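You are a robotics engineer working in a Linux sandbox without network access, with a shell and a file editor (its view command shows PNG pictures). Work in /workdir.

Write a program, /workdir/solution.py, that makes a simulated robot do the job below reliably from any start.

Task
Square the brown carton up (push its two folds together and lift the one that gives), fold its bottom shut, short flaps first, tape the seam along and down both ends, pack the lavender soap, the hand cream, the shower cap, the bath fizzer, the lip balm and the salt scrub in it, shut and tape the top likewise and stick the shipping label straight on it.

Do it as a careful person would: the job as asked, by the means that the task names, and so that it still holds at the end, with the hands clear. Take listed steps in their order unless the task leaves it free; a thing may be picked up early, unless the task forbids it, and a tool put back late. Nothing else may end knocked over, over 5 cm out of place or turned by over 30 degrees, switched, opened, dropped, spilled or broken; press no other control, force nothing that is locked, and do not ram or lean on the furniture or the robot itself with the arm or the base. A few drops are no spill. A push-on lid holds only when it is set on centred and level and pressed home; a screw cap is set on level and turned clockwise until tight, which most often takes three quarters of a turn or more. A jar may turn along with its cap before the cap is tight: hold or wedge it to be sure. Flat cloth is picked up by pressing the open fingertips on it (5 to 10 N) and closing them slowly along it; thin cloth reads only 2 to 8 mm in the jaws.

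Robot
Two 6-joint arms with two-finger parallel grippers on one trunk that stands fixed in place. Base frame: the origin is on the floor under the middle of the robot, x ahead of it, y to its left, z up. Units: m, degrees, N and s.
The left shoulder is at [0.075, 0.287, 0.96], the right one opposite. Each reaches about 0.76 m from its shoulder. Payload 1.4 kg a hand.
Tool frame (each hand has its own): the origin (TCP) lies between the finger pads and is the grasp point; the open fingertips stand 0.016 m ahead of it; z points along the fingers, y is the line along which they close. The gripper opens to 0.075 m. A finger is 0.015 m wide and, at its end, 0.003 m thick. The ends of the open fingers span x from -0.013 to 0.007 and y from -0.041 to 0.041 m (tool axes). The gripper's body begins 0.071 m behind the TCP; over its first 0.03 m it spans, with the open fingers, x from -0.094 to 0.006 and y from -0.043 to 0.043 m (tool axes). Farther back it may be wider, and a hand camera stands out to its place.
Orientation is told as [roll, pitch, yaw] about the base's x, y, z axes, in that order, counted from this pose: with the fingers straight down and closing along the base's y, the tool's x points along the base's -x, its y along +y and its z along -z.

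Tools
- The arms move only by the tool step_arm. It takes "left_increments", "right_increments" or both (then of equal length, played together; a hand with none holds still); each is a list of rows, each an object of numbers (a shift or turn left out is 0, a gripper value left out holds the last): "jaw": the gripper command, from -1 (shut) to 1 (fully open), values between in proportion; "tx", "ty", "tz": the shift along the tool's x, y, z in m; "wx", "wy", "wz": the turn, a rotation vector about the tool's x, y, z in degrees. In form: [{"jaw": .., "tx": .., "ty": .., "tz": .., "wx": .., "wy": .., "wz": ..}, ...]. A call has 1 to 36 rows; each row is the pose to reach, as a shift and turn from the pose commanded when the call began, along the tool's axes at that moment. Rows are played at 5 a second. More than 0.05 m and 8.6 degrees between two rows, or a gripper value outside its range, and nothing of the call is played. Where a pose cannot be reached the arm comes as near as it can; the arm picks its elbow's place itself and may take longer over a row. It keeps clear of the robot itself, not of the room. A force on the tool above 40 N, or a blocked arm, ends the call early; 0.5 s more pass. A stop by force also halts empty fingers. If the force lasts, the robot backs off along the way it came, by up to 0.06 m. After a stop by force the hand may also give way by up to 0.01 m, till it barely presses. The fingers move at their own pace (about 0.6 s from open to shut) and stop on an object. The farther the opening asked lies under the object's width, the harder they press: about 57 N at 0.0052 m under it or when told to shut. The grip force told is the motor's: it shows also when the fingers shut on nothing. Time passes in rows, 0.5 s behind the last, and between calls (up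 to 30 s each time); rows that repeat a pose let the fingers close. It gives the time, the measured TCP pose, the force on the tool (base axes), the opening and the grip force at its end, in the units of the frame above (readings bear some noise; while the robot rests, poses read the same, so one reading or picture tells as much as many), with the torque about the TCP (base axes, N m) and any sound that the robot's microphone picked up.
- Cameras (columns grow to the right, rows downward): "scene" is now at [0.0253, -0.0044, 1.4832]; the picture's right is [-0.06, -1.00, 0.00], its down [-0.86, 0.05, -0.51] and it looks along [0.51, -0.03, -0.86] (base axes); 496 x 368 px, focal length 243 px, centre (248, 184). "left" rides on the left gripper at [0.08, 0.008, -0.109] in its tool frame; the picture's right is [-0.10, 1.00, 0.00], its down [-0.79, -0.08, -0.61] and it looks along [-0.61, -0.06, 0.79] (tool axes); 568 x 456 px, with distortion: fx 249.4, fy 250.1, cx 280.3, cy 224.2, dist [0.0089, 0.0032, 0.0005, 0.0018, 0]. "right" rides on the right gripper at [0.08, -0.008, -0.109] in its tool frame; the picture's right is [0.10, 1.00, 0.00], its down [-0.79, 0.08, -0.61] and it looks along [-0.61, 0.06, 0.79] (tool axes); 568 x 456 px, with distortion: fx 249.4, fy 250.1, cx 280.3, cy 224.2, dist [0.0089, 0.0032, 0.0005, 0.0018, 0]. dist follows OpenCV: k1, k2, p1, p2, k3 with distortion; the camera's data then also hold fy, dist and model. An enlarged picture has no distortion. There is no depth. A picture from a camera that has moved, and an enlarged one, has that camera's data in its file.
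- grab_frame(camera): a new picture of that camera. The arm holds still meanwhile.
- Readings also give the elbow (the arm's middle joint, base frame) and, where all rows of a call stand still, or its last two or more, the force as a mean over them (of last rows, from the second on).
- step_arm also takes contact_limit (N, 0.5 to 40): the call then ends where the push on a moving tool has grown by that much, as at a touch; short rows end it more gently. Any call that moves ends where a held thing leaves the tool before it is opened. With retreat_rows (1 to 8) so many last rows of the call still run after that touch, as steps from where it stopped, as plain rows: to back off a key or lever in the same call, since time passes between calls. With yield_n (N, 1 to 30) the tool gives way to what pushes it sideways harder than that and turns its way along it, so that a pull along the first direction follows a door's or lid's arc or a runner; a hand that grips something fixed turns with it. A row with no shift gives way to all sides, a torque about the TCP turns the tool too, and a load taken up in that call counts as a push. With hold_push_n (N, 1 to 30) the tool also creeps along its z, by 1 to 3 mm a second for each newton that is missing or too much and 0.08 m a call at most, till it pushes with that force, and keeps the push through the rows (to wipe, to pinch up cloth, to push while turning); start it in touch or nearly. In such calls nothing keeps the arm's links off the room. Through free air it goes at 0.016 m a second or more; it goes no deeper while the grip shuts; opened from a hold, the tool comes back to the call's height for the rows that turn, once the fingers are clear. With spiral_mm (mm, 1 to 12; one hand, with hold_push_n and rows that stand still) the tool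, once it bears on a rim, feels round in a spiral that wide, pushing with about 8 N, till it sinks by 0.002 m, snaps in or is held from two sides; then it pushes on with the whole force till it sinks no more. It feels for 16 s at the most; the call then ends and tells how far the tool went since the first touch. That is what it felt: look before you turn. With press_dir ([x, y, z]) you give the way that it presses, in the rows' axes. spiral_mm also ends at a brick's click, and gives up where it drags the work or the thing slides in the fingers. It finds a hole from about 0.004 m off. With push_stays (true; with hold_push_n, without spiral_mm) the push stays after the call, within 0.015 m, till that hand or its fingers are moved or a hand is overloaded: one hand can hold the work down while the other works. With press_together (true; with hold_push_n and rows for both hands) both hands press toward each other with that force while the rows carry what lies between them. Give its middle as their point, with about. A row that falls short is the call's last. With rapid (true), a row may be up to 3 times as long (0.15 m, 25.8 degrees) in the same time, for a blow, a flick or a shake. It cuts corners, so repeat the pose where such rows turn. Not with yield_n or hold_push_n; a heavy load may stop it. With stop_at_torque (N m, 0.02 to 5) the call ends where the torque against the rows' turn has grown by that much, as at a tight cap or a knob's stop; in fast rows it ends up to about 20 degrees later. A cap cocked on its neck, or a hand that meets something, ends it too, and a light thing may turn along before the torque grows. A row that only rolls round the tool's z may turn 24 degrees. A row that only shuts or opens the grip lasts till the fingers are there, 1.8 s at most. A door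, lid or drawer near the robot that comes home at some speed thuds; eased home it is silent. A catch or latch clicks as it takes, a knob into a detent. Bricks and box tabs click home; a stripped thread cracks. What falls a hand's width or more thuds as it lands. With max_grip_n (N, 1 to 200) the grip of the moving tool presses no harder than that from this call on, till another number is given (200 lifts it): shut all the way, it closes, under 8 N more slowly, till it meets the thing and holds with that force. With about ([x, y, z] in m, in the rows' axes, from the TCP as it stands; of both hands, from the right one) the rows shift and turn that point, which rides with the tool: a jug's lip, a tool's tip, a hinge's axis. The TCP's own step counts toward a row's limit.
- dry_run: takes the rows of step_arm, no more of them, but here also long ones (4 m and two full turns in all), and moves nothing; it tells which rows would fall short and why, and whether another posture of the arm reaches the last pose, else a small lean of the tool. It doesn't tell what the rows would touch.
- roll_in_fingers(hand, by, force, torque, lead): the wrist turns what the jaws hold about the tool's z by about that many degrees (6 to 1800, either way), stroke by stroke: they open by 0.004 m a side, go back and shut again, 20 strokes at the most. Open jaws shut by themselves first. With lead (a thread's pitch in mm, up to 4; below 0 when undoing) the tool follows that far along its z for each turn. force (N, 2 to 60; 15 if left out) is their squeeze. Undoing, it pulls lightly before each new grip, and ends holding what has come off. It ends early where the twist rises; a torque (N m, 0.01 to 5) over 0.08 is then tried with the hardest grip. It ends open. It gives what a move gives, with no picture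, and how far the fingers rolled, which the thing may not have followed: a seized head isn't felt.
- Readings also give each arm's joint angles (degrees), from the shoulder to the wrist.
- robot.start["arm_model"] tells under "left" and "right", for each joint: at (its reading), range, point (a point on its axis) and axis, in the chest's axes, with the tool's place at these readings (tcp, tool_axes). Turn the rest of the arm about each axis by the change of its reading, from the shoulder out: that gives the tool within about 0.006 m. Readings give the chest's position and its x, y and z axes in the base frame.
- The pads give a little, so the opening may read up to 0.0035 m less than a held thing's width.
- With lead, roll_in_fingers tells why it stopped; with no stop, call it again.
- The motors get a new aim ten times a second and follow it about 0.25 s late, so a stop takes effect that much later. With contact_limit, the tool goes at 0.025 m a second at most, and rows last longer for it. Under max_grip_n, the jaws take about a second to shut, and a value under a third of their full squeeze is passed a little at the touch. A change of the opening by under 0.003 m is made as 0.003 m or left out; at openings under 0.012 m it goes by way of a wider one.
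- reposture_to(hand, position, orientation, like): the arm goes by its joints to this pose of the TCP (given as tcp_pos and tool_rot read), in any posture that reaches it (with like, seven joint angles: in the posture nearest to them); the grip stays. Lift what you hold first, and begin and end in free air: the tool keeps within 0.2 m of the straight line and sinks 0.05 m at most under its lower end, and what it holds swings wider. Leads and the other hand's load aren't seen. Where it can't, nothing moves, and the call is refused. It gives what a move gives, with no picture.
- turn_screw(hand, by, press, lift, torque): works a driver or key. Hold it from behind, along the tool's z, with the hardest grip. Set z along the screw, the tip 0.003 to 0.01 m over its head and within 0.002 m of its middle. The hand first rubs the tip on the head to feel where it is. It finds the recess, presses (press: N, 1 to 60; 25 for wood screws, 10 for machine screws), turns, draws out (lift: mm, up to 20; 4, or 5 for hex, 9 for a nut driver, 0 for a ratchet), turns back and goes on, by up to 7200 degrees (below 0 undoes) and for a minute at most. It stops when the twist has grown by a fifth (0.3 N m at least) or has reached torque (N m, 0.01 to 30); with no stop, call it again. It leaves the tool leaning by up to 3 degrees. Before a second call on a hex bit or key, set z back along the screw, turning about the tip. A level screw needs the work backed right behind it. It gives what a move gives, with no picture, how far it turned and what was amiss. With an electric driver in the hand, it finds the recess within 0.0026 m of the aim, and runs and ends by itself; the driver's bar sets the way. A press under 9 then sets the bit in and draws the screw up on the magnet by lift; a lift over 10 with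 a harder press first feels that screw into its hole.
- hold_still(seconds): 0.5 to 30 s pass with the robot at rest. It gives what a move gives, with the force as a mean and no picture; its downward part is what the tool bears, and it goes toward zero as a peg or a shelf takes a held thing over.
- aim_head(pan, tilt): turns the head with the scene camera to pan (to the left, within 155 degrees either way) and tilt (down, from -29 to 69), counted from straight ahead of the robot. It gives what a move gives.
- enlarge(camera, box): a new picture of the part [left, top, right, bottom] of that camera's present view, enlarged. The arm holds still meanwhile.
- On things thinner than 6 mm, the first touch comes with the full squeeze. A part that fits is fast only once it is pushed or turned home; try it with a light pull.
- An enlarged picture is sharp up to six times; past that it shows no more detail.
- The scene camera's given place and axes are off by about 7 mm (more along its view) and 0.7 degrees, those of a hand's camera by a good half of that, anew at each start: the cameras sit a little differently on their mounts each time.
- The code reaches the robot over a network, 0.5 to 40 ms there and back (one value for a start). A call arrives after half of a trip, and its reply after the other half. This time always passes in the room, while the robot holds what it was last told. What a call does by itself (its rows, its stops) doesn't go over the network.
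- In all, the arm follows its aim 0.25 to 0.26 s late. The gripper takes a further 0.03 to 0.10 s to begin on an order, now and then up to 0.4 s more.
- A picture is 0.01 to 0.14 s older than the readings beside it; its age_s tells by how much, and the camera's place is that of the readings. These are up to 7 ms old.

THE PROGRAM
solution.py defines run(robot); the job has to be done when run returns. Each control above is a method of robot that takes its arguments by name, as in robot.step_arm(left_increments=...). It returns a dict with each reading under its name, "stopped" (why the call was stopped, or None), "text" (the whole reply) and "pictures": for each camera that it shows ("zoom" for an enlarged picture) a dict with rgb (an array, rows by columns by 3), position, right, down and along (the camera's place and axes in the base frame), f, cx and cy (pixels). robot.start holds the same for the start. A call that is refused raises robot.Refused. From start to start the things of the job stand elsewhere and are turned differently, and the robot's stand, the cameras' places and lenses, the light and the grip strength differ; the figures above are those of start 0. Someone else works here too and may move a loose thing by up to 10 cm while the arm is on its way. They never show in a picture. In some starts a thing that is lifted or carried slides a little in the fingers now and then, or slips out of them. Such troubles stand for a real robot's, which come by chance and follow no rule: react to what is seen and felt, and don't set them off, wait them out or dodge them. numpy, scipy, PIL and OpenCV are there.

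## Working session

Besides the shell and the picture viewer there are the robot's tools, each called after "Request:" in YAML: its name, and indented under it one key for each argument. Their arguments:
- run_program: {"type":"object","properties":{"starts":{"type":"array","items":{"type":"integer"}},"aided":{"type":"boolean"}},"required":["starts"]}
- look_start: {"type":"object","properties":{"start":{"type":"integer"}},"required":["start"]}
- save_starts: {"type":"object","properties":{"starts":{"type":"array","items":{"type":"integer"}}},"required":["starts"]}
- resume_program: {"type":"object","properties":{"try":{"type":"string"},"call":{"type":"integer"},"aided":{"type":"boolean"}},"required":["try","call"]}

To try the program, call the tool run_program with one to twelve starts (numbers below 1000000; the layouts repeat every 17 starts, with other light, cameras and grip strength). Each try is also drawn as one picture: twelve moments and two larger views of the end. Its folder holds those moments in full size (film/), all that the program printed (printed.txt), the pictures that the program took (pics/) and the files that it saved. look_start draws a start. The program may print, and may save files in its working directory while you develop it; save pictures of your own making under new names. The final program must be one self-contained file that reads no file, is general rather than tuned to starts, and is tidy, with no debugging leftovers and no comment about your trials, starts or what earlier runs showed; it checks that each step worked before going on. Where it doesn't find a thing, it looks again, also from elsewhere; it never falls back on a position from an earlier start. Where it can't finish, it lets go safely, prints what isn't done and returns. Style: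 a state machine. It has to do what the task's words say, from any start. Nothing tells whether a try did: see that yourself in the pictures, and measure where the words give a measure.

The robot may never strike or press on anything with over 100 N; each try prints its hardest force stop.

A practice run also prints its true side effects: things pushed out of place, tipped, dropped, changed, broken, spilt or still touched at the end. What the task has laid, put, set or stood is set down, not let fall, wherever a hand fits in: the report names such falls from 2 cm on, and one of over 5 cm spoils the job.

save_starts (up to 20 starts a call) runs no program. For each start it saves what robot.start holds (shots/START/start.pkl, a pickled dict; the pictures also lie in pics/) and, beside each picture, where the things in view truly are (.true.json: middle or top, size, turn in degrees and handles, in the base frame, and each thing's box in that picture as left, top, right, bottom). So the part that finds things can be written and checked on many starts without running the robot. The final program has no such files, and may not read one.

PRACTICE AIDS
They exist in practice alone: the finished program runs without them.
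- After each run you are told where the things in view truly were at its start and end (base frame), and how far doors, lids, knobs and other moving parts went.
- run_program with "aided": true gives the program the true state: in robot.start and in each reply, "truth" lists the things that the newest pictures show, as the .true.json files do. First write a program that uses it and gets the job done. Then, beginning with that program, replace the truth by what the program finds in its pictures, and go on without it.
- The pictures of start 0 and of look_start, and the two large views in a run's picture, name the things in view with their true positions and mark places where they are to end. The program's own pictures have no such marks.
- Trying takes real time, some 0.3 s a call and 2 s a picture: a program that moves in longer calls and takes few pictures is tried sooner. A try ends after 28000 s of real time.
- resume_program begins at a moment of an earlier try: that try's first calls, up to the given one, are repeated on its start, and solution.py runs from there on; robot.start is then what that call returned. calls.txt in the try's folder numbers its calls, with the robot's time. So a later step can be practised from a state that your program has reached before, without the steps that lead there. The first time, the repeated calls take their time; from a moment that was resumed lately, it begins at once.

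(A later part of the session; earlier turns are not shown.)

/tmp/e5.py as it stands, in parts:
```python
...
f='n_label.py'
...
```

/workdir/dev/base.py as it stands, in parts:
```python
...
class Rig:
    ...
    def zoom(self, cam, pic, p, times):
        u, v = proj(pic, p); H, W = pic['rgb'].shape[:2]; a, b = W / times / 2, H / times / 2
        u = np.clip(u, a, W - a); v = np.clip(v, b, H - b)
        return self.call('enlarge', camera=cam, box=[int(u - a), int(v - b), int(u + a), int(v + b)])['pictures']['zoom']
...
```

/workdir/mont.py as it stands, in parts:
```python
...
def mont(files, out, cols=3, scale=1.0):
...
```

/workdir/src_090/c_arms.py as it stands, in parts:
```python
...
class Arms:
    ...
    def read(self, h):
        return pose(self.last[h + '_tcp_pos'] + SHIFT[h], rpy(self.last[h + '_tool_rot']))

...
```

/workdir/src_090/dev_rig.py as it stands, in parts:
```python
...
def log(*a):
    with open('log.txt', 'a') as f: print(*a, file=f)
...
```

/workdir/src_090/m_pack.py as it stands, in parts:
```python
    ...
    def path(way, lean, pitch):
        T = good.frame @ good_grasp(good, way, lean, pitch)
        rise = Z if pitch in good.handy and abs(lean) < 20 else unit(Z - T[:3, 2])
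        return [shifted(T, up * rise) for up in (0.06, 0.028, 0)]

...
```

```bash
cd /workdir/src; cat k_gun.py k_tape.py l_flip.py
```

```text
# ------------------------------------------------------------ the tape gun

GUN_BALLS = np.array([(0, 0, z, 0.016) for z in (-0.015, 0.015)] + [(-0.04, 0.025, 0, 0.03)] + [(x, 0.032, 0, 0.02) for x in (-0.21, -0.245, -0.275)]
                     + [(*ROLL + 0.027 * V(cos(a), sin(a), 0), 0.032) for a in range(0, 360, 60)])


def handle_grip(x, roll, lean=0, over=False):
    """A tool round the handle, in the gun's frame; it comes from the open side, or from the plate's if that is up."""
    side = spin(0, 180 * over)
    return pose(V(x, 0.032, 0) - 0.003 * side[:, 2], side @ spin(1, lean) @ spin(2, roll) @ DOWN)


TO_TAPE, TO_TURN = handle_grip(-0.18, 180), handle_grip(-0.235, 0)
BY_END = [pose([-0.274, 0.032, 0], axes(X, y=y)) for y in (Z, -Z)]


def gun_load(grasp):
    T = inv(grasp)
    return Load(np.c_[at(T, GUN_BALLS[:, :3]), GUN_BALLS[:, 3]], 0.42, at(T, [-0.11, 0.045, 0]), T[:3, 3])


def gun_place(g, home):
    """Where near its home the gun can lie for both grips: the wrist does not turn far enough for the taping grip where it is kept."""
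    near, hand = np.r_[home[:2], -55], hand_balls(0.05)
    tools = [('left', [pose(GUN_HALF * Z - ROLL) @ grasp], hand) for grasp in (TO_TAPE, TO_TURN)]
    body = GUN.points(V(0, 0, 0)[None])[0][0, ::6] - TABLE * Z

    def cost(rows):
        return crowding(g, g.gun, flat(*rows.T), body[body[:, 0] > -0.06], tools, 0.04) + (((rows - near) / (0.3, 0.2, 80)) ** 2).sum(1)

    return cheapest(cost, near, (0.04, 0.03, 10))[0]


def gun_lies_at(g, x):
    return x is not None and g.gun.shape is GUN and np.all(gap(flat(*g.gun.x), flat(*x)) < (0.035, 10))


def grip_gun(g, h, grasp, home):
    g.settle(h)
    g.grip(h, 0, rows=5)
    g.show('gun', [h])  # dev
    if not 0.012 < g.width(h) < 0.034:
        raise Trouble('the tape gun is not between the fingers')
    g.take(h, g.gun, gun_load(grasp), home)


def take_gun(g, grasp, before_lifting=lambda g: None):
    g.travel('left', shifted(g.gun.frame @ grasp, 0.07 * Z), width=0.05)
    g.confirm(g.gun, 'left', 0.02)
    T = g.gun.frame @ grasp
    g.follow({'left': [shifted(T, 0.035 * Z), T]}, v=0.06)
    grip_gun(g, 'left', grasp, T)
    result = before_lifting(g)
    g.move({'left': shifted(T, 0.04 * Z)}, v=0.06)
    return result


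def gun_seat(g):
    """How the hand's camera sees the gun slid and turned from the taping grip, in the tool's frame."""
    view, T, pad = g.eyes.hand('left'), g.tcp('left'), pose(-0.03 * X, np.column_stack([Z, X, Y]))

    def seats(x):
        return pad @ flat(*x.T, 0) @ inv(pad)

    shape = Shape(TAPE_ROLL.solids, 0.2, frames=lambda x: np.repeat((T @ seats(x) @ inv(TO_TAPE))[:, None], 2, 1))
    x = shape.search([view], np.zeros(3), (0, 0.025, 30))
    log('   seat', mm(x[1]), x[2].round(1), 'rate', V(*shape.rate([view], x)[1:]).round(2))  # dev
    with open('slips.pkl', 'ab') as f: pickle.dump((g.n, T, x, (view.T, view.f, view.c, view.arms, cv2.imencode('.png', view.rgb)[1])), f)  # dev
    return seats(x)


def gun_grips(g, shape, x, shared):
    """The left hand's grips for a gun that lies at x, and their merits; a shared one leaves the handle's end to the right hand."""
    F, hand = shape.frames(x[None])[0, 0], hand_balls(0.05)
    keys = [(along, roll, lean) for along in (-0.235, -0.21, -0.19) for roll in (0, 180) for lean in range(-30, 46, 15)]
    grips, cost = [handle_grip(*key, shape is GUN_OVER) for key in keys], V(*[abs(along + 0.235) * 4 + abs(lean) / 100 for along, _, lean in keys])
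    body = [b for b, solid in zip(shape.blocks(x), shape.solids) if solid is not HANDLE]
    right = (np.concatenate([at(F @ T, hand[:, :3]) for T in BY_END]), np.tile(hand[:, 3] - 0.01, 2)) if shared else None
    return grips, merits(g, 'left', [[shifted(F @ T, up * Z) for up in (0, 0.07)] for T in grips], [body], 0.05, right, cost, but=g.gun)


def hand_over(g, giver, held, grasps, goal=None):
    """One hand holds the gun up, nose down, and the other takes it with the best of the grasps, to set it down at the goal."""
    taker, hand, back = OTHER[giver], hand_balls(0.05), pose(-0.07 * Z)
    R = POSTURES[::5] @ np.column_stack([Z, X, Y])
    F = np.concatenate([pose(V(x, y, z) - R @ V(-0.22, 0.032, 0), R) for x in (0.3, 0.38) for y in (0, 0.1, 0.2) for z in (1.05, 1.15)])
    F, G = np.repeat(F, len(grasps), 0), np.tile(grasps, (len(F), 1, 1))
    ok = np.argsort(-np.min([ik(giver, F @ held)[1], ik(giver, F @ held @ back)[1], ik(taker, F @ G)[1], ik(taker, F @ G @ back)[1]], 0))[:150]
    F, G = F[ok], G[ok]
    apart = V(*[clearance(*balls(taker, ik(taker, A @ B)[0], hand), [], swept(giver, [A @ held], hand))[0] for A, B in zip(F, G)])
    free = merits(g, giver, (F @ held)[:, None], hand=np.r_[hand, g.load[giver].balls], but=g.gun)
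    best = (np.minimum(free, merits(g, taker, (F @ G)[:, None], hand=hand, but=g.gun)) + 20 * np.minimum(apart, 0.03) - 0.5 * F[:, 2, 0]).argmax()
    F, G = F[best], G[best]
    log('   hand over', giver, mm(F[:3, 3]), F[:3, 0].round(2), F[:3, 2].round(2), 'room', ik(giver, F @ held)[1].round(), ik(taker, F @ G)[1].round(), 'apart', mm(apart[best]), free[best].round(2))  # dev
    g.travel(giver, F @ held)
    g.settle(giver, near=0.003)
    T = g.tcp(giver) @ inv(held) @ G
    g.travel(taker, T @ back, width=0.056)
    g.follow({taker: [blend(T @ back, T, 0.5), T]}, v=0.05)
    g.snap(T[:3, 3], 2)  # dev
    grip_gun(g, taker, G, None if goal is None else goal @ G)
    g.load[giver] = EMPTY
    g.forget(giver)
    g.move({h: g.aim[h] for h in HANDS}, rest=3, width={giver: 0.056})
    g.move({giver: g.aim[giver] @ back}, v=0.06)
    g.snap(T[:3, 3], 2)  # dev
    g.stand_back(giver)
    return G


def move_gun(g, x):
    """Lays the gun on its side plate at x. Where no one grip serves for that, it goes through the right hand."""
    goal, ends = GUN.frames(x[None])[0, 0], ((g.gun.shape, g.gun.x), (GUN, x))
    (grips, here), (_, there) = (gun_grips(g, *end, False) for end in ends)
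    log('   move gun', brief(g.gun.x), '->', brief(x), np.minimum(here, there).argmax(), np.minimum(here, there).max().round(2))  # dev
    if g.gun.shape is GUN and np.minimum(here, there).max() > 0.1:
        grasp = grips[np.minimum(here, there).argmax()]
        take_gun(g, grasp)
        g.load['left'].home = goal @ grasp
    else:
        (firsts, here), (lasts, there) = (gun_grips(g, *end, True) for end in ends)
        log('   grips', here.argmax(), here.max().round(2), there.argmax(), there.max().round(2))  # dev
        if here.max() < -0.5:
            raise Trouble('the handle of the tape gun is out of reach')
        first, last = firsts[here.argmax()], lasts[there.argmax()]
        g.stand_back('right')
        take_gun(g, first)
        hand_over(g, 'right', hand_over(g, 'left', first, BY_END), [last], goal)
    g.gun.shape, g.gun.x = GUN, x
    g.put_back('left')
    g.look(g.gun, 'left')
    if not gun_lies_at(g, x):
        raise Trouble('the tape gun does not lie where it should')


# ------------------------------------------------------------------ taping

LEG = 0.045                # how far the tape goes down each end


def gun_pose(S, x, z, tilt):
    """The left tool with the gun over the seam and its roller at x, z; with no tilt the gun points straight down."""
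    return S @ pose([x, 0, z], spin(1, tilt) @ np.column_stack([-Z, -X, Y])) @ TO_TAPE


def taping_poses(S, rim):
    return np.array([gun_pose(S, x, rim + z, tilt) for x, z, tilt in ((-0.145, -LEG, 0), (-0.11, 0.02, 0), (0.13, -LEG, 62), (0.16, -LEG, 33))])


def out_of_reach(carton):
    return ik('left', taping_poses(carton.frame, carton.rim))[1].min() < 7


def closing_place(g, rim):
    """Where the carton is best stood to be folded shut and taped."""
    near, O = V(0.39, 0.02, 32), pose()
    tools = [('left', [T], np.r_[hand_balls(0.02), gun_load(TO_TAPE).balls]) for T in taping_poses(O, rim)]
    tools += [('left', [bar(O, rim, up)], hand_balls(0)) for up in (0, 0.05)]

    def cost(rows):
        return crowding(g, g.carton, flat(*rows.T), FOOT, tools) + (((rows - near) / (0.07, 0.1, 14)) ** 2).sum(1)

    return flat(*cheapest(cost, near, (0.025, 0.035, 5))[0])


class Roller:
    """Leads the gun's roller over the faces of the carton; places are (x, z, tilt) in the carton's frame."""

    def __init__(self, g, slip):
        self.g, self.S, self.slip, self.free = g, g.carton.frame, slip, np.zeros(6)

    def tool(self, place):
        return gun_pose(self.S, *place) @ inv(self.slip)

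    def hover(self, *places):
        self.g.forget('left')
        self.g.bias['left'] = self.free
        self.g.move({'left': [self.tool(p) for p in places]}, v=0.05, w=25)
        self.g.settle('left', near=0.003)
        self.free = self.g.bias['left']
        self.g.show(('hover', places[-1]), F=self.g.carton.frame)  # dev

    def roll(self, places, normal, force, pull=1.0):
        g, n, ahead = self.g, self.S[:3, :3] @ V(normal[0], 0, normal[1]), self.S[:3, :3] @ V(normal[1], 0, -normal[0])
        for p in places:
            g.push['left'], g.drag['left'] = -force * n, pull * ahead
            g.follow({'left': self.tool(p)}, v=0.08, w=25, most=5)
            g.show(np.round(p, 3), F=self.g.carton.frame)  # dev
            if abs(ahead @ g.error('left')) > 0.016:
                self.hover(*[p + off * V(*normal, 0) for off in (0.012, 0.002)])
                if abs(ahead @ g.error('left')) > 0.016:
                    raise Trouble('the roller is caught')

    def feel(self, normal):
        """Takes the place where a face is felt for its true one."""
        n = self.S[:3, :3] @ V(normal[0], 0, normal[1])
        off = n @ self.g.error('left')
        if abs(off) > 0.018:
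            raise Trouble('the roller does not meet the carton')
        self.S, self.g.bias['left'] = shifted(self.S, -off * n), self.free

    def land(self, place, normal, force):
        for share in (0.5, 1, 1):
            self.roll([place], normal, share * force, 0)
        self.feel(normal)

    def step_down(self, *places):
        """Goes over the far corner; while the roller stays on top, the carton ends farther on."""
        free = self.free
        for _ in range(3):
            self.hover(*places)
            if self.g.error('left')[2] > -0.008:
                return
            self.S, self.free = shifted(self.S, 0.007 * self.S[:3, 0]), free
        raise Trouble('the roller is caught')


def bring_gun(g, x, z):
    """Takes the gun to a place off the carton's near end, and tells how it has slid in the fingers on the way.

    If that is much, it is laid down and taken anew."""
    S = g.carton.frame
    options = [[shifted(gun_pose(S, x, z + up, 0), y * S[:3, 1])] for y in (0.05, 0.035, 0.02, 0) for up in (0.02, 0.05)]
    for _ in range(3):
        seat, load = take_gun(g, TO_TAPE, gun_seat), g.load['left']
        T = options[choose(g, 'left', options, hand=np.r_[hand_balls(0.02), load.balls], cost=np.linspace(0, 0.5, 8))][0]
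        above = shifted(T, Z * (TABLE + g.carton.rim + 0.055 - at(T, load.point)[2]))
        for goal in (about(above, SHOULDER['left'], Z, 48), above, T):
            g.travel('left', goal)
        slip, roller = gun_seat(g) @ inv(seat), load.point
        load.point, load.home = at(slip, roller), load.home @ inv(slip)
        log('   slip', mm(load.point - roller))  # dev
        if np.linalg.norm(load.point - roller) < 0.016:
            return slip
        g.put_back('left')
    raise Trouble('the tape gun does not stay put in the fingers')


def tape(g, leg):
    """Lays tape up the near end, along the seam and down the far end, and cuts it; tells whether it has stayed in one piece."""
    rim, near, above, far = g.carton.rim, (-1, 0), (0, 1), (1, 0)
    end, top, low = HALF[0] + CARD + ROLLER, rim + CARD + ROLLER, rim + CARD - leg
    gun = Roller(g, bring_gun(g, -end - 0.022, low))
    gun.hover((-end - 0.018, low, 0))
    g.heard = ''
    gun.land((-end, low, 0), near, 6)
    g.snap(at(gun.S, Z * rim))  # dev
    gun.roll([(-end, z, 0) for z in np.linspace(low, rim - 0.018, 1 + round(leg / 0.018))[1:]], near, 6)
    gun.feel(near)
    gun.roll([(-end, rim - 0.006, 0)], near, 3.5)
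    gun.hover((-end + 0.003, top, 0), (-0.108, top + 0.002, 0), (-0.092, top, 0))
    gun.land((-0.09, top - 0.001, 0), above, 7)
    gun.roll([(-0.076, top, 0)], above, 9, 0)
    g.snap(at(gun.S, Z * rim))  # dev
    step_aside(g)
    gun.roll([(x, top, np.interp(x, (-0.062, 0.02, 0.098), (0, 30, 62))) for x in np.linspace(-0.062, 0.098, 9)], above, 9.5)
    gun.roll([(0.106, top, 62)], above, 3.5)
    gun.step_down((end + 0.003, top - 0.003, 62), (end + 0.004, rim - 0.016, 62))
    gun.land((end, rim - 0.016, 62), far, 7)
    low += 0.008
    gun.roll([(end, z, 62) for z in (*np.linspace(rim - 0.016, low, 1 + round(leg / 0.02))[1:], low)], far, 7)
    g.snap(at(gun.S, Z * rim))  # dev
    whole, g.heard = 'snap' not in g.heard, ''
    for out, tilt, force in ((0.001, 50, 6.5), (0.003, 42, 7), (0.005, 38, 8), (0.007, 34, 9), (0.011, 27, 9)):
        if 'snap' not in g.heard:
            gun.roll([(end + out, low, tilt)], far, force, 0)
    gun.hover((end + 0.035, low, 30), (end + 0.04, rim + 0.05, 35))
    if 'snap' not in g.heard:
        gun.hover((end, rim + 0.09, 15))
    log('   whole', whole)  # dev
    return whole


def tape_holds(g):
    """Whether a strip, redder than the card beside it, runs all along the seam and down both ends."""
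    S, top, end = g.carton.frame, g.carton.rim + CARD, HALF[0] + CARD
    legs = [[(x, 0, top - down) for down in (0.009, 0.017, 0.025)] for x in (-end, end)]
    near = g.close_up(g.carton)
    far = g.look_from('left', at(S, legs[1][1]), S[:3, :3] @ V(-1, 0, -0.7), 0.2)
    for view, line in ((near, [(x, 0, top) for x in np.linspace(-0.095, 0.095, 12)]), (near, legs[0]), (far, legs[1])):
        strip, left, right = (view.colour(at(S, line + y * Y)) for y in (0, 0.052, -0.052))
        red, _, blue = (2 * strip / (left + right)).T
        log('   tape', (blue / red).round(2), red.round(2))  # dev
        if np.sum((blue > 0.75 * red) | (red < 0.6)) > 1:
            return False
    return True


def holding_pose(g, blocks=(), other=None, cost=0.0):
    """The right tool with its tips on the shut carton, beside the seam."""
    S, rim = g.carton.frame, g.carton.rim
    options = [[tip(at(S, [0.01, -0.058, rim + 0.008]), R)] for R in POSTURES]
    return options[choose(g, 'right', options, [[block(S, (-0.115, -0.08, 0), (0.115, 0.08, rim)), *blocks]], other=other, cost=cost)][0]


def hold_down(g, T):
    g.follow({'right': shifted(T, 0.006 * Z)}, v=0.05)
    g.push['right'] = -24 * Z
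    g.follow({'right': [T, T]}, v=0.04)


def lift_off(g, h, height=0.04):
    g.relax(h)
    g.move({h: shifted(g.aim[h], height * Z)}, v=0.07)


def step_aside(g):
    """The right hand leaves the seam to the roller and holds the carton down beside it."""
    lane = block(g.carton.frame, (-0.3, -GUN_HALF, g.carton.rim + 0.02), (0.4, 0.1, 0.6))
    T = holding_pose(g, [lane], cost=(3 - (POSTURES * g.aim['right'][:3, :3]).sum((1, 2))) / 2)
    lift_off(g, 'right', 0.025)
    g.move({'right': shifted(T, 0.025 * Z)}, v=0.1, width={'right': 0})
    hold_down(g, T)




# -------------------------------------------------- turning the carton over

SQUEEZE, OFF = 13, 0.022     # with what force the hands hold it, and from how far they close in


def body_frame(S, pitch):
    """The middle of the walls of a carton with a shut bottom: it stands on its open flaps at pitch 0 and on its end wall at 90."""
    corners = np.array([[x, 0, z] for x in (-HALF[0] - CARD, HALF[0] + CARD) for z in (-WALL / 2 - FLAP, WALL / 2 + CARD)])
    return S @ pose(-Z * (corners @ spin(1, pitch).T)[:, 2].min(), spin(1, pitch))


def body_block(B):
    return block(B, (-0.114, -0.079, -0.126), (0.114, 0.079, 0.054))


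def clasps(g, h, start, goal, tilt, steps):
    """The way of the carton's middle from start to goal, the merit of a hand's best grip for it, and that grip's tool poses.

    Both open fingertips are on a long wall. They grip only where they stand nearly square on it: the left ones do so
    for tipping, and the right ones are a pivot."""
    shares = np.linspace(0, 1, steps)
    way = np.array([shifted(body_frame(blend(start, goal, s), tilt * s), 0.012 * Z * (tilt > 0)) for s in shares])
    leans = (-12, 12) if tilt and h == 'left' else (-30, -22, -12, 12, 22, 35, 50)
    roll, a, b = np.array([(roll, a, b) for roll in range(0, 360, 10) for a in leans for b in leans if a * b > 0]).T[..., None]
    R = spin(1, roll) @ axes(-SIDE[h] * Y, x=Z) @ spin(1, a + (b - a) * shares)
    T = way @ pose(V(0 if tilt else -0.045, SIDE[h] * (HALF[1] + CARD), -0.005) - R @ TIP - 0.007 * np.sign(a)[..., None] * R[..., 0], R)
    ends = T[:, [0, -1]].copy()
    ends[..., :3, 3] += SIDE[h] * OFF * way[[0, -1], :3, 1]
    cost = np.abs(np.diff(ik(h, T)[0], axis=1)).max((1, 2)) * steps / 1000 + np.abs(T[:, 0, 2, 1]) * (tilt == 0) / 2
    merit = merits(g, h, np.concatenate([T, ends], 1), [[body_block(B)] for B in (*way, way[0], way[-1])], 0.05, cost=cost)
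    log('   clasp', h, brief(spot_of(goal)), tilt, merit.max().round(2), *[round(v[merit.argmax()] * k) for v, k in zip(g.spared, (1, 1000))]) if steps > 3 else 0  # dev
    return way, merit.max(), T[merit.argmax()]


def tipping_place(g):
    """Where the hands can best tip the carton onto its end wall."""
    rows = np.array([(x, y, yaw) for x in (0.36, 0.39, 0.42, 0.45) for y in (-0.02, 0.015, 0.05, 0.085, 0.12) for yaw in (2, 11)])
    body = Solid((-0.13, -0.08, 0), (0.115, 0.08, 0.075), step=0.025).points
    costs = crowding(g, g.carton, flat(*rows.T), body, []) + (((rows - (0.41, 0.02, 11)) / (0.15, 0.25, 40)) ** 2).sum(1)
    return max(((min(clasps(g, h, flat(*rows[k]), flat(*rows[k]), 90, 3)[1] for h in HANDS) - costs[k], k, flat(*rows[k])) for k in np.argsort(costs)[:12]))[2]


def turn_right(g, deg):
    """Turns the standing carton where it is: each hand's tips push on one long wall, near opposite ends."""
    ways, paths = [body_frame(g.carton.frame @ flat(0, 0, -deg * s, 0), 0) for s in (0, 0, 0.25, 0.5, 0.75, 1, 1)], {}
    for h in HANDS:
        points = [at(B, SIDE[h] * V(0.075, HALF[1] + CARD + off, 0) - 0.015 * Z) for B, off in zip(ways, (OFF, *[0.003] * 5, OFF))]
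        paths[h] = trace(g, h, points, [[body_block(B)] for B in ways])
        g.travel(h, paths[h][0], width=0)
    g.confirm(g.carton)
    g.settle(*HANDS, near=0.002)
    g.carton.expect(frame=ways[-1])
    g.move({h: P[1:] for h, P in paths.items()}, v=0.03)
    g.snap(ways[-1][:3, 3], 2)  # dev


def carry(g, goal, tilt):
    """Both hands take the standing carton by its long walls, and slide it to the goal or tip it onto its far end wall there."""
    grips = {}
    for h in HANDS:
        way, _, grips[h] = clasps(g, h, g.carton.frame, goal, tilt, 10 if tilt else 4)
        if tilt:
            grips[h] = [shifted(grips[h][0], -0.012 * Z), *grips[h], shifted(grips[h][-1], -0.012 * Z)]
    way = [way[0], *way, way[-1]] if tilt else way

    def press(k, off, force, v):
        for h in HANDS:
            g.push[h] = -SIDE[h] * force * way[k][:3, 1]
        g.move({h: shifted(grips[h][k], way[k][:3, 1] * SIDE[h] * off) for h in HANDS}, v=v, w=15)
        g.show(k, F=way[k])  # dev
        return (g.force('right') - g.force('left')) @ way[k][:3, 1] / 2

    for h in HANDS:
        g.travel(h, shifted(grips[h][0], way[0][:3, 1] * SIDE[h] * OFF), width=0.05)
    g.confirm(g.carton)
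    g.carton.expect(g.carton.way + (tilt > 0), goal)
    g.follow({h: [shifted(grips[h][0], way[0][:3, 1] * SIDE[h] * off) for off in (0.013, 0.005)] for h in HANDS}, v=0.05)
    depth = next((d for d in (0, 0.004, 0.008, 0.012) if press(0, -d, SQUEEZE, 0.025) > 0.75 * SQUEEZE), None)
    held = depth is not None
    for k in range(1, len(way)):
        held = held and press(k, -depth, SQUEEZE, 0.05) > 0.4 * SQUEEZE
        if k in (1, 6): g.snap(way[k][:3, 3], 2)  # dev
    g.relax(*HANDS)
    g.move({h: shifted(g.aim[h], way[-1][:3, 1] * SIDE[h] * OFF) for h in HANDS}, v=0.04)
    if not held:
        raise Trouble('the carton has slipped from between the hands')
```

```bash
cd /workdir/src; cat m_pack.py n_label.py; cat > /workdir/dev/ends.py <<'E'
import sys,glob,re,cv2,numpy as np
sys.path.insert(0,'/workdir'); from mont import mont
def pics(run):
    calls=[l.split() for l in open(f'/workdir/runs/{run}/calls.txt') if l[0].isdigit()]
    z=[int(c[0]) for c in calls if c[3]=='enlarge']
    fs=sorted(glob.glob(f'/workdir/runs/{run}/pics/*zoom.png'),key=lambda f:int(f.split('/')[-1].split('_')[0]))
    return dict(zip(z[::-1],fs[::-1]))
out=[]
for run in sys.argv[1:]:
    m=pics(run); L=open(f'/workdir/runs/{run}/log.txt').read()
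    st=[(s,int(n)) for s,n in re.findall(r'== (\w+) call (\d+)',L)]
    def before(n): return m[max(k for k in m if k<=n)]
    out+=[before([n for s,n in st if s=='tip_over'][0]), before([n for s,n in st if s=='near_flap'][-1]), before([n for s,n in st if s=='tidy'][0])]
mont(out,'/workdir/pics/m.png',3,0.85)
E
python3 /workdir/dev/ends.py 090_start26 090_start27 090_start28; cd ../runs; grep -h '   tape' 090_start2[678]/log.txt
```

```text
# ----------------------------------------------------------------- packing

PAD = V(0, 0, 0.008)


def distance_to_goods(F, goods):
    """For level frames F of the carton: how far it is from the nearest of the goods."""
    return clearance(FOOT @ F[:, :3, :3].transpose(0, 2, 1) + F[:, None, :3, 3], np.zeros(len(FOOT)), [b for good in goods for b in good.blocks()])


def hemmed_in(g, good):
    """Whether a good lies so close to the carton that the hand has no room beside it."""
    return not good.lost and not g.in_carton(good) and distance_to_goods(g.carton.frame[None], [good])[0] < 0.04


def packing_place(g):
    """Where the right hand can best reach into the upright carton."""
    near, O, goods = V(0.37, 0, 30), pose(), [good for good in g.goods if not good.lost]
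    tools = [('right', [tip([0.02, -0.028, z], leaning(-10, pitch))], hand_balls(0)) for z, pitch in ((0.06, 5), (0.06, 5), (0.15, 12))]
    tools += [('left', [tip([0.11, 0.02, RIM + FLAP + 0.02], leaning(-30))], hand_balls(0))]

    def cost(rows):
        F = flat(*rows.T)
        return crowding(g, g.carton, F, FOOT, tools, 0.025, 0.03) + 8 * lack(distance_to_goods(F, goods), 0.06) + (((rows - near) / (0.2, 0.2, 50)) ** 2).sum(1)

    return flat(*cheapest(cost, near, (0.035, 0.035, 10))[0])


def way_in(g, P, good, slot, low):
    """Tool poses from over the upright carton to a low height above the pose P inside it."""
    S = g.carton.frame
    walls = [block(S @ flat(0, 0, 90 * k, 0), (HALF[k % 2], -0.09 - 0.03 * (k % 2), 0), (HALF[k % 2] + 0.02, 0.09 + 0.03 * (k % 2), RIM + FLAP)) for k in range(4)]
    ups, shares = np.linspace(RIM + FLAP + 0.012 - slot[2], low + 0.012, 4), (1, 0.6, 0.2, 0)
    keys = [(more, back) for more in range(0, 41, 5) for back in (-0.02, 0, 0.02, 0.04)]
    options = [[shifted(about(P, P[:3, 3], S[:3, 1], -more * s), S[:3, :3] @ V(-back * s, -slot[1] / 2, up)) for up, s in zip(ups, shares)]
               for more, back in keys]
    hand = np.r_[hand_balls(good.size[1]), g.load['right'].balls]
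    best = choose(g, 'right', options, [walls], hand=hand, cost=V(*[more / 200 + abs(back) for more, back in keys]))
    log('   way', keys[best], ik('right', np.array(options[best] + [P]))[1].round())  # dev
    return options[best] + [shifted(P, low * Z)]


def good_grasp(good, way, lean, pitch):
    """The tool on a good, in its frame. With an awkward pitch it takes the far end."""
    end, depth = good.size[0] / 2 - 0.012, np.clip(good.size[2] - 0.015, 0.01, 0.014)
    ahead = min(good.ahead, end) if pitch in good.handy else end
    return pose(spin(2, way) @ V(ahead, 0, good.size[2] / 2 - depth), spin(2, way) @ leaning(lean, pitch)) @ pose(-PAD)


def pick(g, good):
    """The right hand takes a good; gives the pitch with which it holds it."""
    def path(way, lean, pitch):
        T = good.frame @ good_grasp(good, way, lean, pitch)
        rise = Z if pitch in good.handy and abs(lean) < 20 else unit(Z - T[:3, 2])
        return [shifted(T, up * rise) for up in (0.06, 0.028, 0)]

    keys = [(360 * k / good.ways, lean, pitch) for k in range(good.ways) for lean in range(-32, 33, 8) for pitch in good.pitches]
    options, opening = [path(*key) for key in keys], min(0.075, good.size[1] + 0.022)
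    cost = V(*[min((lean / 25) ** 2, abs(lean) / 30) + good.pitches[pitch] for _, lean, pitch in keys])
    best = choose(g, 'right', options, hand=np.r_[hand_balls(opening, 1), hand_balls(good.size[1], 1)], cost=cost, but=good, most=2000)
    log(good.name, keys[best])  # dev
    g.travel('right', options[best][0], width=opening)
    g.confirm(good, 'right', 0.02)
    (above, near, T), pitch = path(*keys[best]), keys[best][2]
    g.follow({'right': near}, v=0.08)
    g.follow({'right': T}, v=0.06, contact_limit=18)
    g.settle('right', near=0.002)
    g.grip('right', 0, rows=7, force=good.squeeze)
    g.show('grip', ['right'], F=good.frame); log('   squeeze', g.last.get('right_finger_force'))  # dev
    if abs(g.width('right') - good.size[1]) > 0.008:
        raise Trouble(f'the {good.name} is not between the fingers')
    g.take('right', good, Load(np.c_[at(inv(good_grasp(good, 0, 0, pitch)), good.corners), np.full(8, 0.005)], 0.06), T)
    g.move({'right': above}, v=0.08)
    return pitch


def set_aside(g, good, pitch):
    """Sets a good that could only be taken awkwardly down on the table, where the hand has room for a better grip."""
    near, middle = V(0.42, -0.25, 0), pose(good.size[2] / 2 * Z)
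    tools = [('right', [middle @ good_grasp(good, 0, 0, p)], hand_balls(0.07, skip=2)) for p in (pitch, good.pitch)]

    def cost(rows):
        return crowding(g, good, flat(*rows.T), at(middle, good.corners), tools, 0.025) + (((rows - near) / (0.2, 0.2, 90)) ** 2).sum(1)

    good.lay(cheapest(cost, near, (0.06, 0.06, 25))[0])
    log('   aside', brief(good.x), cost(good.x[None, :3]))  # dev
    g.load['right'].home = flat(*good.x[:3]) @ tools[0][1][0]
    g.put_back('right')


def pack(g, good):
    """The right hand takes a good and sets it down in the carton; its last slot serves where something stands high in there."""
    pitch = pick(g, good)
    if pitch not in good.handy:
        return set_aside(g, good, pitch)
    held, slot = inv(good_grasp(good, 0, 0, pitch)), good.slots[-1 if g.heap > 0.06 else 0]
    g.look(g.carton)
    S, R = g.carton.frame, leaning(10 * np.sign(slot[1]), good.pitch)
    spot = slot - R @ held[:3, 3]
    spot[2] = slot[2] + FLOOR - (at(held, good.corners) @ R.T)[:, 2].min()
    P, low = S @ pose(spot, R), max(0.028, g.heap + 0.006 - slot[2])
    way = way_in(g, P, good, slot, low)
    g.travel('right', way[0])
    g.confirm(g.carton)
    g.follow({'right': way[:-1]}, v=0.1)
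    g.follow({'right': way[-1]}, v=0.06)
    g.settle('right')
    g.show('over', ['right'], F=S)  # dev
    if not g.touch('right', (0.016 - low) * Z, 9, 0.007):
        g.touch('right', -(0.015 + slot[2]) * Z, 4, 0.005)
    g.show('down', ['right'], F=S); g.snap(at(S, Z * .1)); log('   above slot', mm(g.tcp('right')[2, 3] - P[2, 3]))  # dev
    g.load['right'] = EMPTY
    g.stow(good, g.tcp('right')[2, 3] - P[2, 3] + slot[2] + good.size[2])
    g.grip('right', good.size[1] + 0.007)
    g.move({'right': [shifted(g.aim['right'], 0.025 * Z)] + way[-1 - (low > 0.05):0:-1]}, v=0.08)
    g.move({'right': way[0]})


# --------------------------------------------------------------- labelling

LABEL = V(0.057, 0.038)    # half its length and width; its frame has x from the free end to the end on the feeder
BITE = 0.016               # how much of it the fingers hold
ON_FEEDER, ON_CARTON = pose(0.076 * Z), pose([0, 0.034, RIM + CARD])


def find_label(g, F, reach):
    """The frame of the label where it lies level within a reach of the frame F, or None."""
    shape, view = Shape([Solid((*-LABEL, 0), (*LABEL, 0.001), step=0.004).above(0.0005)], 0.07), g.eyes.head(F[:3, 3], 0.12)
    x = shape.search([view], np.r_[spot_of(F), F[2, 3] - TABLE], reach, [0.002], tries=6)
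    L, rim = shape.frames(x[None])[0, 0], shape.solids[0].points
    inside, outside = (view.colour(at(L, rim * size)).min(1) for size in (0.88, 1.15))
    log('   label', brief(np.r_[x[:3], 1000 * x[3]]), 'near', brief(spot_of(F)), V(*shape.rate([view], x)[1:]).round(2), np.percentile(inside / outside, 35).round(2), truths({t['name']: t for t in g.fresh}).get('label feeder'))  # dev
    return L if shape.rate([view], x)[1] > 0.5 and np.percentile(inside / outside, 35) > 1.3 else None


def label_grip(g):
    """Axes for the left tool, in the label's frame, with one finger over it and one under it, that suit the feeder and the carton."""
    keys = [(pitch, swing) for pitch in (36, 42) for swing in range(0, 33, 4)]
    grips = [axes([cos(pitch), 0, -sin(pitch)], y=Z) @ spin(1, -swing) for pitch, swing in keys]
    best = choose(g, 'left', [peeling_way(g, R) + [shifted(T, 0.015 * Z) for T in laying_way(g, R)] for R in grips], width=0.028,
                  cost=V(*[(pitch - 36) / 60 + swing / 250 for pitch, swing in keys]), but=g.feeder)
    log('   label grip', keys[best])  # dev
    return grips[best]


def peeling_way(g, R):
    """To the label's free end, up with it till it lies along the fingers, and away."""
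    steps = (-0.04, -0.002), (0, -0.002), (0.003, 0.011), (-0.005, 0.014), (-0.02, 0.03), (-0.05, 0.06), (-0.08, 0.1)
    return [g.feeder.frame @ ON_FEEDER @ tip([BITE - LABEL[0] + x, 0, z], R) for x, z in steps]


def peel_label(g, R):
    """Pinches the label's free end and draws it off the feeder."""
    g.travel('left', peeling_way(g, R)[0], width=0.028)
    g.confirm(g.feeder, 'left', 0.015)
    way = peeling_way(g, R)
    g.settle('left')
    g.follow({'left': [blend(way[0], way[1], 0.6), way[1]]}, v=0.05)
    g.show('at label', ['left'], F=g.feeder.frame)  # dev
    g.move({'left': way[2]}, v=0.03)
    g.show('raised', ['left'], F=g.feeder.frame); g.snap(tip_of(way[1]), 4)  # dev
    g.grip('left', 0, rows=5)
    g.show('label', ['left'], F=g.feeder.frame); g.snap(tip_of(way[1]), 4)  # dev
    hanging = [TIP + V(reach * cos(40), side, -reach * sin(40)) @ R for reach in (0.05, 0.09) for side in (-0.028, 0.028)]
    g.load['left'], g.feeder.shape = Load(np.c_[hanging, np.full(4, 0.01)]), BARE_FEEDER
    g.move({'left': way[3:]}, v=0.05)
    g.snap(tip_of(way[-1]), 3)  # dev


def laying_way(g, R):
    """Down to where the label's far end meets the carton, round that end till it lies, and away."""
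    free = 2 * LABEL[0] - BITE + 0.002
    steps = [(LABEL[0] - np.sqrt(free ** 2 - min(z, 0.068) ** 2), z) for z in (0.108, 0.088, 0.068, 0.05, 0.03, 0.015, 0.009)]
    return [g.carton.frame @ ON_CARTON @ tip([x, 0, z], R) for x, z in steps + [(-0.07, 0.011), (-0.095, 0.05)]]


def lay_label(g, R):
    """Sets the label's far end on the carton beside the seam, lays the rest down from there, and draws the fingers off."""
    way = laying_way(g, R)
    P = g.carton.frame @ ON_CARTON  # dev
    g.travel('left', way[0])
    g.still_there(g.carton)
    g.follow({'left': way[1:3]}, v=0.05)
    g.settle('left')
    g.snap(P[:3, 3], 3)  # dev
    g.follow({'left': way[3:7]}, v=0.04)
    g.show('laid', ['left'], F=P); g.snap(P[:3, 3], 3)  # dev
    g.load['left'] = EMPTY
    g.grip('left', 0.008)
    g.move({'left': way[7:]}, v=0.04)
    g.snap(P[:3, 3], 3)  # dev


def rub_label(g, L):
    """While the right hand holds the carton, two fingertips of the left one wipe the label L down, from its far end."""
    P, paths = flat(*spot_of(L), TABLE + RIM + CARD), {}
    options = [[P @ tip([x, 0, 0], spin(2, way) @ leaning(0, pitch)) for x in (0.045, 0.015, -0.015, -0.05)] for way in (0, -20, -40) for pitch in (20, 30, 40)]
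    for width in (0.016, 0.05):
        paths[width] = options[choose(g, 'left', options, width=width, cost=np.repeat([0, 0.1, 0.3], 3))]
    T = holding_pose(g, other=swept('left', paths[0.016] + paths[0.05], hand_balls(0.05)), cost=1 + POSTURES[:, 2, 2])
    g.travel('right', shifted(T, 0.03 * Z), width=0)
    g.still_there(g.carton)
    hold_down(g, T)
    for width, path in paths.items():
        g.travel('left', shifted(path[0], 0.025 * Z), width=width)
        g.follow({'left': shifted(path[0], 0.006 * Z)}, v=0.05)
        g.push['left'] = -7 * Z
        g.follow({'left': path[:1] + path}, v=0.04, most=4)
        g.show('rubbed', F=P)  # dev
        lift_off(g, 'left', 0.03)
    lift_off(g, 'right')


   tape [0.49 0.48 0.45 0.45 0.44 0.44 0.43 0.41 0.44 0.42 0.43 0.43] [1.05 1.05 1.01 1.04 1.04 1.04 1.04 1.04 1.07 1.04 1.06 1.07]
   tape [0.5  0.5  0.49] [1.15 1.2  1.2 ]
   tape [0.31 0.34 0.33] [1.14 1.13 1.2 ]
   tape [0.52 0.5  0.48 0.46 0.45 0.44 0.43 0.42 0.43 0.44 0.42 0.42] [1.04 1.05 1.04 1.02 1.02 1.04 1.04 1.04 1.05 1.05 1.03 1.  ]
   tape [0.59 0.51 0.53] [1.49 1.33 1.26]
   tape [0.31 0.37 0.34] [1.12 1.11 1.12]
   tape [0.53 0.5  0.49 0.48 0.47 0.46 0.46 0.45 0.45 0.45 0.45 0.44] [1.04 1.03 1.02 1.02 1.03 1.04 1.03 1.04 1.03 1.03 1.04 1.06]
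   tape [0.52 0.46 0.49] [1.15 1.17 1.19]
   tape [0.37 0.37 0.41] [1.04 1.07 1.09]
   tape [0.52 0.51 0.48 0.48 0.46 0.46 0.45 0.44 0.45 0.46 0.46 0.44] [1.05 1.04 1.03 1.04 1.03 1.05 1.03 1.02 1.04 1.03 1.05 1.03]
   tape [0.55 0.54 0.56] [1.36 1.28 1.23]
   tape [0.34 0.33 0.33] [1.07 1.05 1.06]
   tape [0.48 0.46 0.46 0.45 0.43 0.41 0.41 0.42 0.41 0.43 0.42 0.42] [1.04 1.03 1.02 1.03 1.03 1.05 1.04 1.06 1.04 1.04 1.06 1.08]
   tape [0.44 0.41 0.43] [1.14 1.14 1.15]
   tape [0.47 0.44 0.42] [1.19 1.19 1.17]
   tape [0.48 0.46 0.44 0.45 0.44 0.43 0.42 0.42 0.42 0.42 0.41 0.42] [1.05 1.04 1.03 1.04 1.05 1.05 1.05 1.04 1.05 1.05 1.06 1.03]
   tape [0.5  0.48 0.5 ] [1.4  1.27 1.22]
   tape [0.32 0.33 0.32] [0.99 0.99 1.03]
```

View /workdir/pics/m.png

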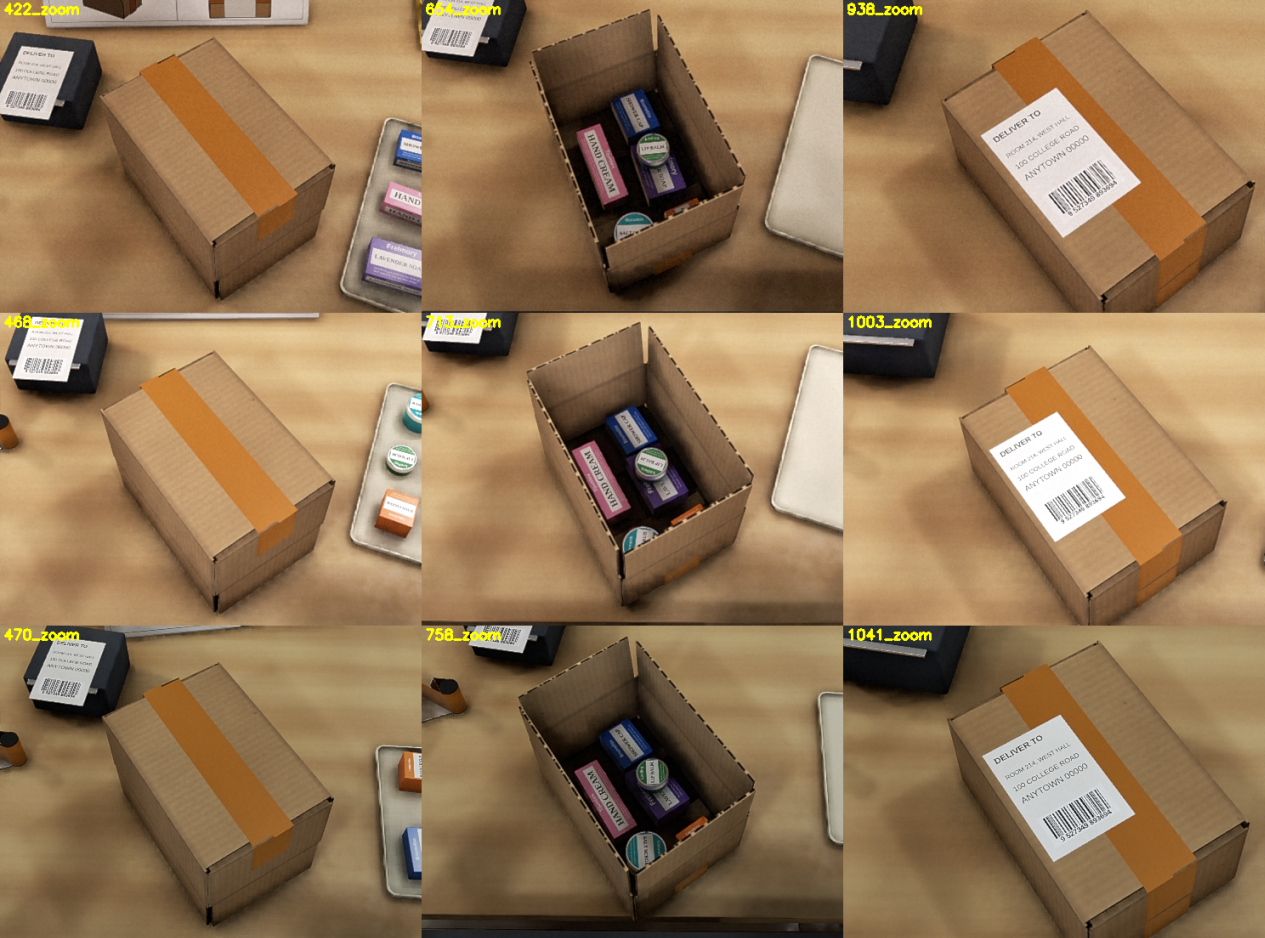

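```bash
cd /workdir/runs; sed -n '/== square call 81/,/== overbend/p' 090_start28/log.txt | grep -v -E 'see (tape|label|tray|leaf|lav|hand|salt|shower|bath|lip)|snap' | cut -c1-170; echo; sed -n '/== stand call 154/,/== ready_gun/p' 090_start27/log.txt | grep -v -E 'see (tape|label|tray|leaf|lav|hand|salt|shower|bath|lip)' | cut -c1-170; echo; sed -n '/== pack call 440/,/== pack call 466/p' 090_start26/log.txt | cut -c1-170; grep -h 'above slot' 090*/log.txt | tr -d '\n' | sed 's/above slot//g'
```

```text
== square call 81 t 99 cpu 22
   choose push_folds left 0 room 44 clear 16 apart 60
   choose push_folds right 3 room 15 clear 25 apart 60
      [84] see carton: 406 89 7 2 1 -7 -1 2 r0.59 n403 
[90] table l [ -1 122   2] e[-1 -2  7] 1d F[  1  -8 -13] w0
[95] table r [   1 -285    2] e[1 0 7] 0d F[ 2  1 -9] w0
[100] in l [  1 105   3] e[ 0  1 -1] 1d F[ 0 -1  0] w0 | r [   1 -266    7] e[ 2 -1  1] 0d F[ 2  1 -2] w0
[101] 2 l [  2 111  -2] e[ 1  5 -6] 3d F[  2 -20  -2] w0 | r [   0 -270    6] e[ 0 -3  0] 2d F[ 0 21  0] w0
[103] 5 l [  2 111  -2] e[ 1  4 -6] 3d F[  1 -21  -2] w0 | r [   1 -270   14] e[ 2 -3  0] 2d F[-2 21  1] w0
[104] 9 l [  2 110  -2] e[ 2  4 -5] 2d F[ -2 -17  -2] w0 | r [   2 -268   23] e[ 2 -2 -2] 2d F[ 0 19  1] w0
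[105] 15 l [  3 109  -1] e[ 2  3 -4] 2d F[ -2 -16  -2] w0 | r [   1 -265   38] e[ 2 -2 -1] 2d F[-3 14  0] w0
[107] 25 l [  3 110   0] e[ 3  4 -4] 2d F[ -1 -11   0] w0 | r [   0 -260   59] e[ 1 -5 -3] 2d F[-4 11  0] w0
[108] 40 l [  3 109   1] e[ 2  3 -3] 2d F[-2 -9 -3] w0 | r [  -3 -254   90] e[ -3 -19  -3] 5d F[-1 13 -2] w0
      [112] see carton: 408 89 7 -0 -0 -7 -2 -0 r0.63 n422 
TROUBLE square the carton has not opened
[112]  l [388 237 791] e[ 0 -1 -3] 0d F[0 0 1] w0 | r [ 444 -211  793] e[-1  1 -3] 1d F[-1  0  1] w0
   choose back_off right 1 room 34 clear 38 apart 60
      [118] see carton: 407 94 7 2 1 -7 -2 1 r0.67 n395 
== square call 126 t 136 cpu 27
   choose push_folds left 0 room 44 clear 16 apart 60
   choose push_folds right 3 room 15 clear 25 apart 60
      [129] see carton: 407 93 6 2 1 -7 -2 0 r0.59 n406 
[135] table l [  1 126   2] e[ 1 -2  6] 1d F[  2  -5 -12] w0
[139] table r [   0 -281    2] e[0 0 4] 0d F[-2  0 -6] w0
[144] in l [  0 117   2] e[-1  9 -2] 2d F[ -2 -12 -11] w0 | r [  -1 -262    6] e[-1  0 -1] 0d F[1 0 0] w0
[145] 2 l [ -2 115  -3] e[-2  6 -6] 3d F[  0 -25  -8] w0 | r [   1 -268    6] e[ 1 -4  0] 2d F[-3 25  0] w0
[147] 5 l [ -2 115  -3] e[-2  5 -6] 3d F[  0 -26  -8] w0 | r [   2 -267   11] e[ 2 -4 -3] 2d F[-1 25  0] w0
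[148] 9 l [ -2 115  -3] e[-2  5 -6] 3d F[  2 -22  -7] w0 | r [   3 -265   23] e[ 3 -3 -1] 2d F[-5 21  1] w0
[149] 15 l [ -1 113  -1] e[-2  4 -5] 2d F[  2 -17  -5] w0 | r [   4 -260   38] e[ 4 -1 -1] 1d F[-2 16 -2] w0
[151] 25 l [  0 112   1] e[-1  2 -3] 1d F[ -2 -13   0] w0 | r [   1 -251   60] e[ 2  0 -2] 0d F[ 1 11 -1] w0
[152] 40 l [  0 112   1] e[-1  2 -3] 1d F[ 2 -7 -2] w0 | r [   1 -235   89] e[ 1 -3 -4] 1d F[ 1  7 -1] w0
[153] 55 l [  0 111   1] e[-1  2 -2] 1d F[ 2 -5 -3] w0 | r [   2 -214  114] e[ 2 -9 -4] 3d F[-1  7 -3] w0
[155] 70 l [  0 112   1] e[ 0  2 -4] 1d F[ 1 -4  2] w0 | r [   1 -180  137] e[  1 -10   1] 3d F[-2  7 -9] w0
[156] 85 l [  1 114  11] e[ 0  0 -5] 1d F[-1 -1  1] w0 | r [   3 -129  143] e[ 3  3 -1] 0d F[2 3 1] w0
[157] 88 l [  1 115  12] e[ 0  0 -5] 1d F[ 0 -1  0] w0 | r [   2 -121  142] e[ 2  3 -2] 0d F[-2  1 -2] w0
[158] 92 l [  1 115  14] e[ 1  0 -4] 1d F[2 0 0] w0 | r [   2 -111  142] e[ 2  2 -3] 0d F[ 0  1 -2] w0
[159] 100 l [  1 117  14] e[ 0  1 -5] 2d F[-1 -1  1] w0 | r [  3 -91 140] e[ 3  2 -2] 0d F[5 3 0] w0
      [164] see carton: 407 98 6 38 1 -11 -5 3 r0.73 n406 (236) (67) 
== overbend call 164 t 179 cpu 28

== stand call 154 t 179 cpu 27
   choose stand_up right 97 room 20 clear 50 apart 60
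   stand (-0.02, 20, 50, -1)
      [156] see carton: 397 11 9 80 1 -7 -1 -5 r0.59 n310 
[161] pinched r [303 -50 928] e[ 0  1 -2] 0d F[0 0 1] w0
      [162] snap 
TROUBLE stand the flap is not between the fingers
[162]  l [300 329 984] e[ 0 -1  0] 1d F[-1 -1  0] w0 | r [303 -50 928] e[ 0  1 -2] 0d F[0 0 1] w0
   choose back_off right 0 room 40 clear 40 apart 60
      [168] see carton: 428 11 6 82 -0 -3 3 -6 r0.61 n401 
== stand call 177 t 200 cpu 32
   choose stand_up right 95 room 20 clear 60 apart 60
   stand (-0.02, 20, 42, -1)
      [179] see carton: 427 3 6 85 4 -0 3 -6 r0.70 n267 
[184] pinched r [337 -40 930] e[6 2 5] 3d F[-1  0  1] w5
      [185] snap 
[189] stood r [413 -59 991] e[-3  1  5] 1d F[  0   1 -10] w2
      [190] snap 
   choose off_flap right 5 room 19 clear 60 apart 60
      [195] see carton: 405 30 32 73 -0 2 1 -3 r0.60 n535 (239) (37) 
== ready_gun call 195 t 231 cpu 35

== pack call 440 t 594 cpu 86
   choose pick right 160 room 29 clear 9 apart 60
lavender soap (180.0, 0, 26)
      [442] see lavender soap: 303 -201 -107 0 0 0 r0.95 n91 
[445] grip r [-27   0  -6] e[-1  0  0] 0d F[ 2 -2  0] w48
   squeeze 29.3
      [447] see carton: 341 25 23 90 -7 0 -0 -1 r0.60 n500 
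   choose way_in right 10 room 22 clear 4 apart 60
   way (10, 0.02) [22. 23. 22. 23. 29.]
      [449] see carton: 343 25 24 90 -7 0 -0 -1 r0.60 n370 
[455] over r [ 19 -29  64] e[0 1 0] 0d F[0 0 2] w48
[462] down r [ 21 -28  27] e[2 2 4] 0d F[-1  1 -2] w48
      [463] snap 
   above slot 5
== pack call 466 t 626 cpu 89
    5    3    1    14    -1    17    4    3    1    14    1    14    3    1    4    12    -1    13
```

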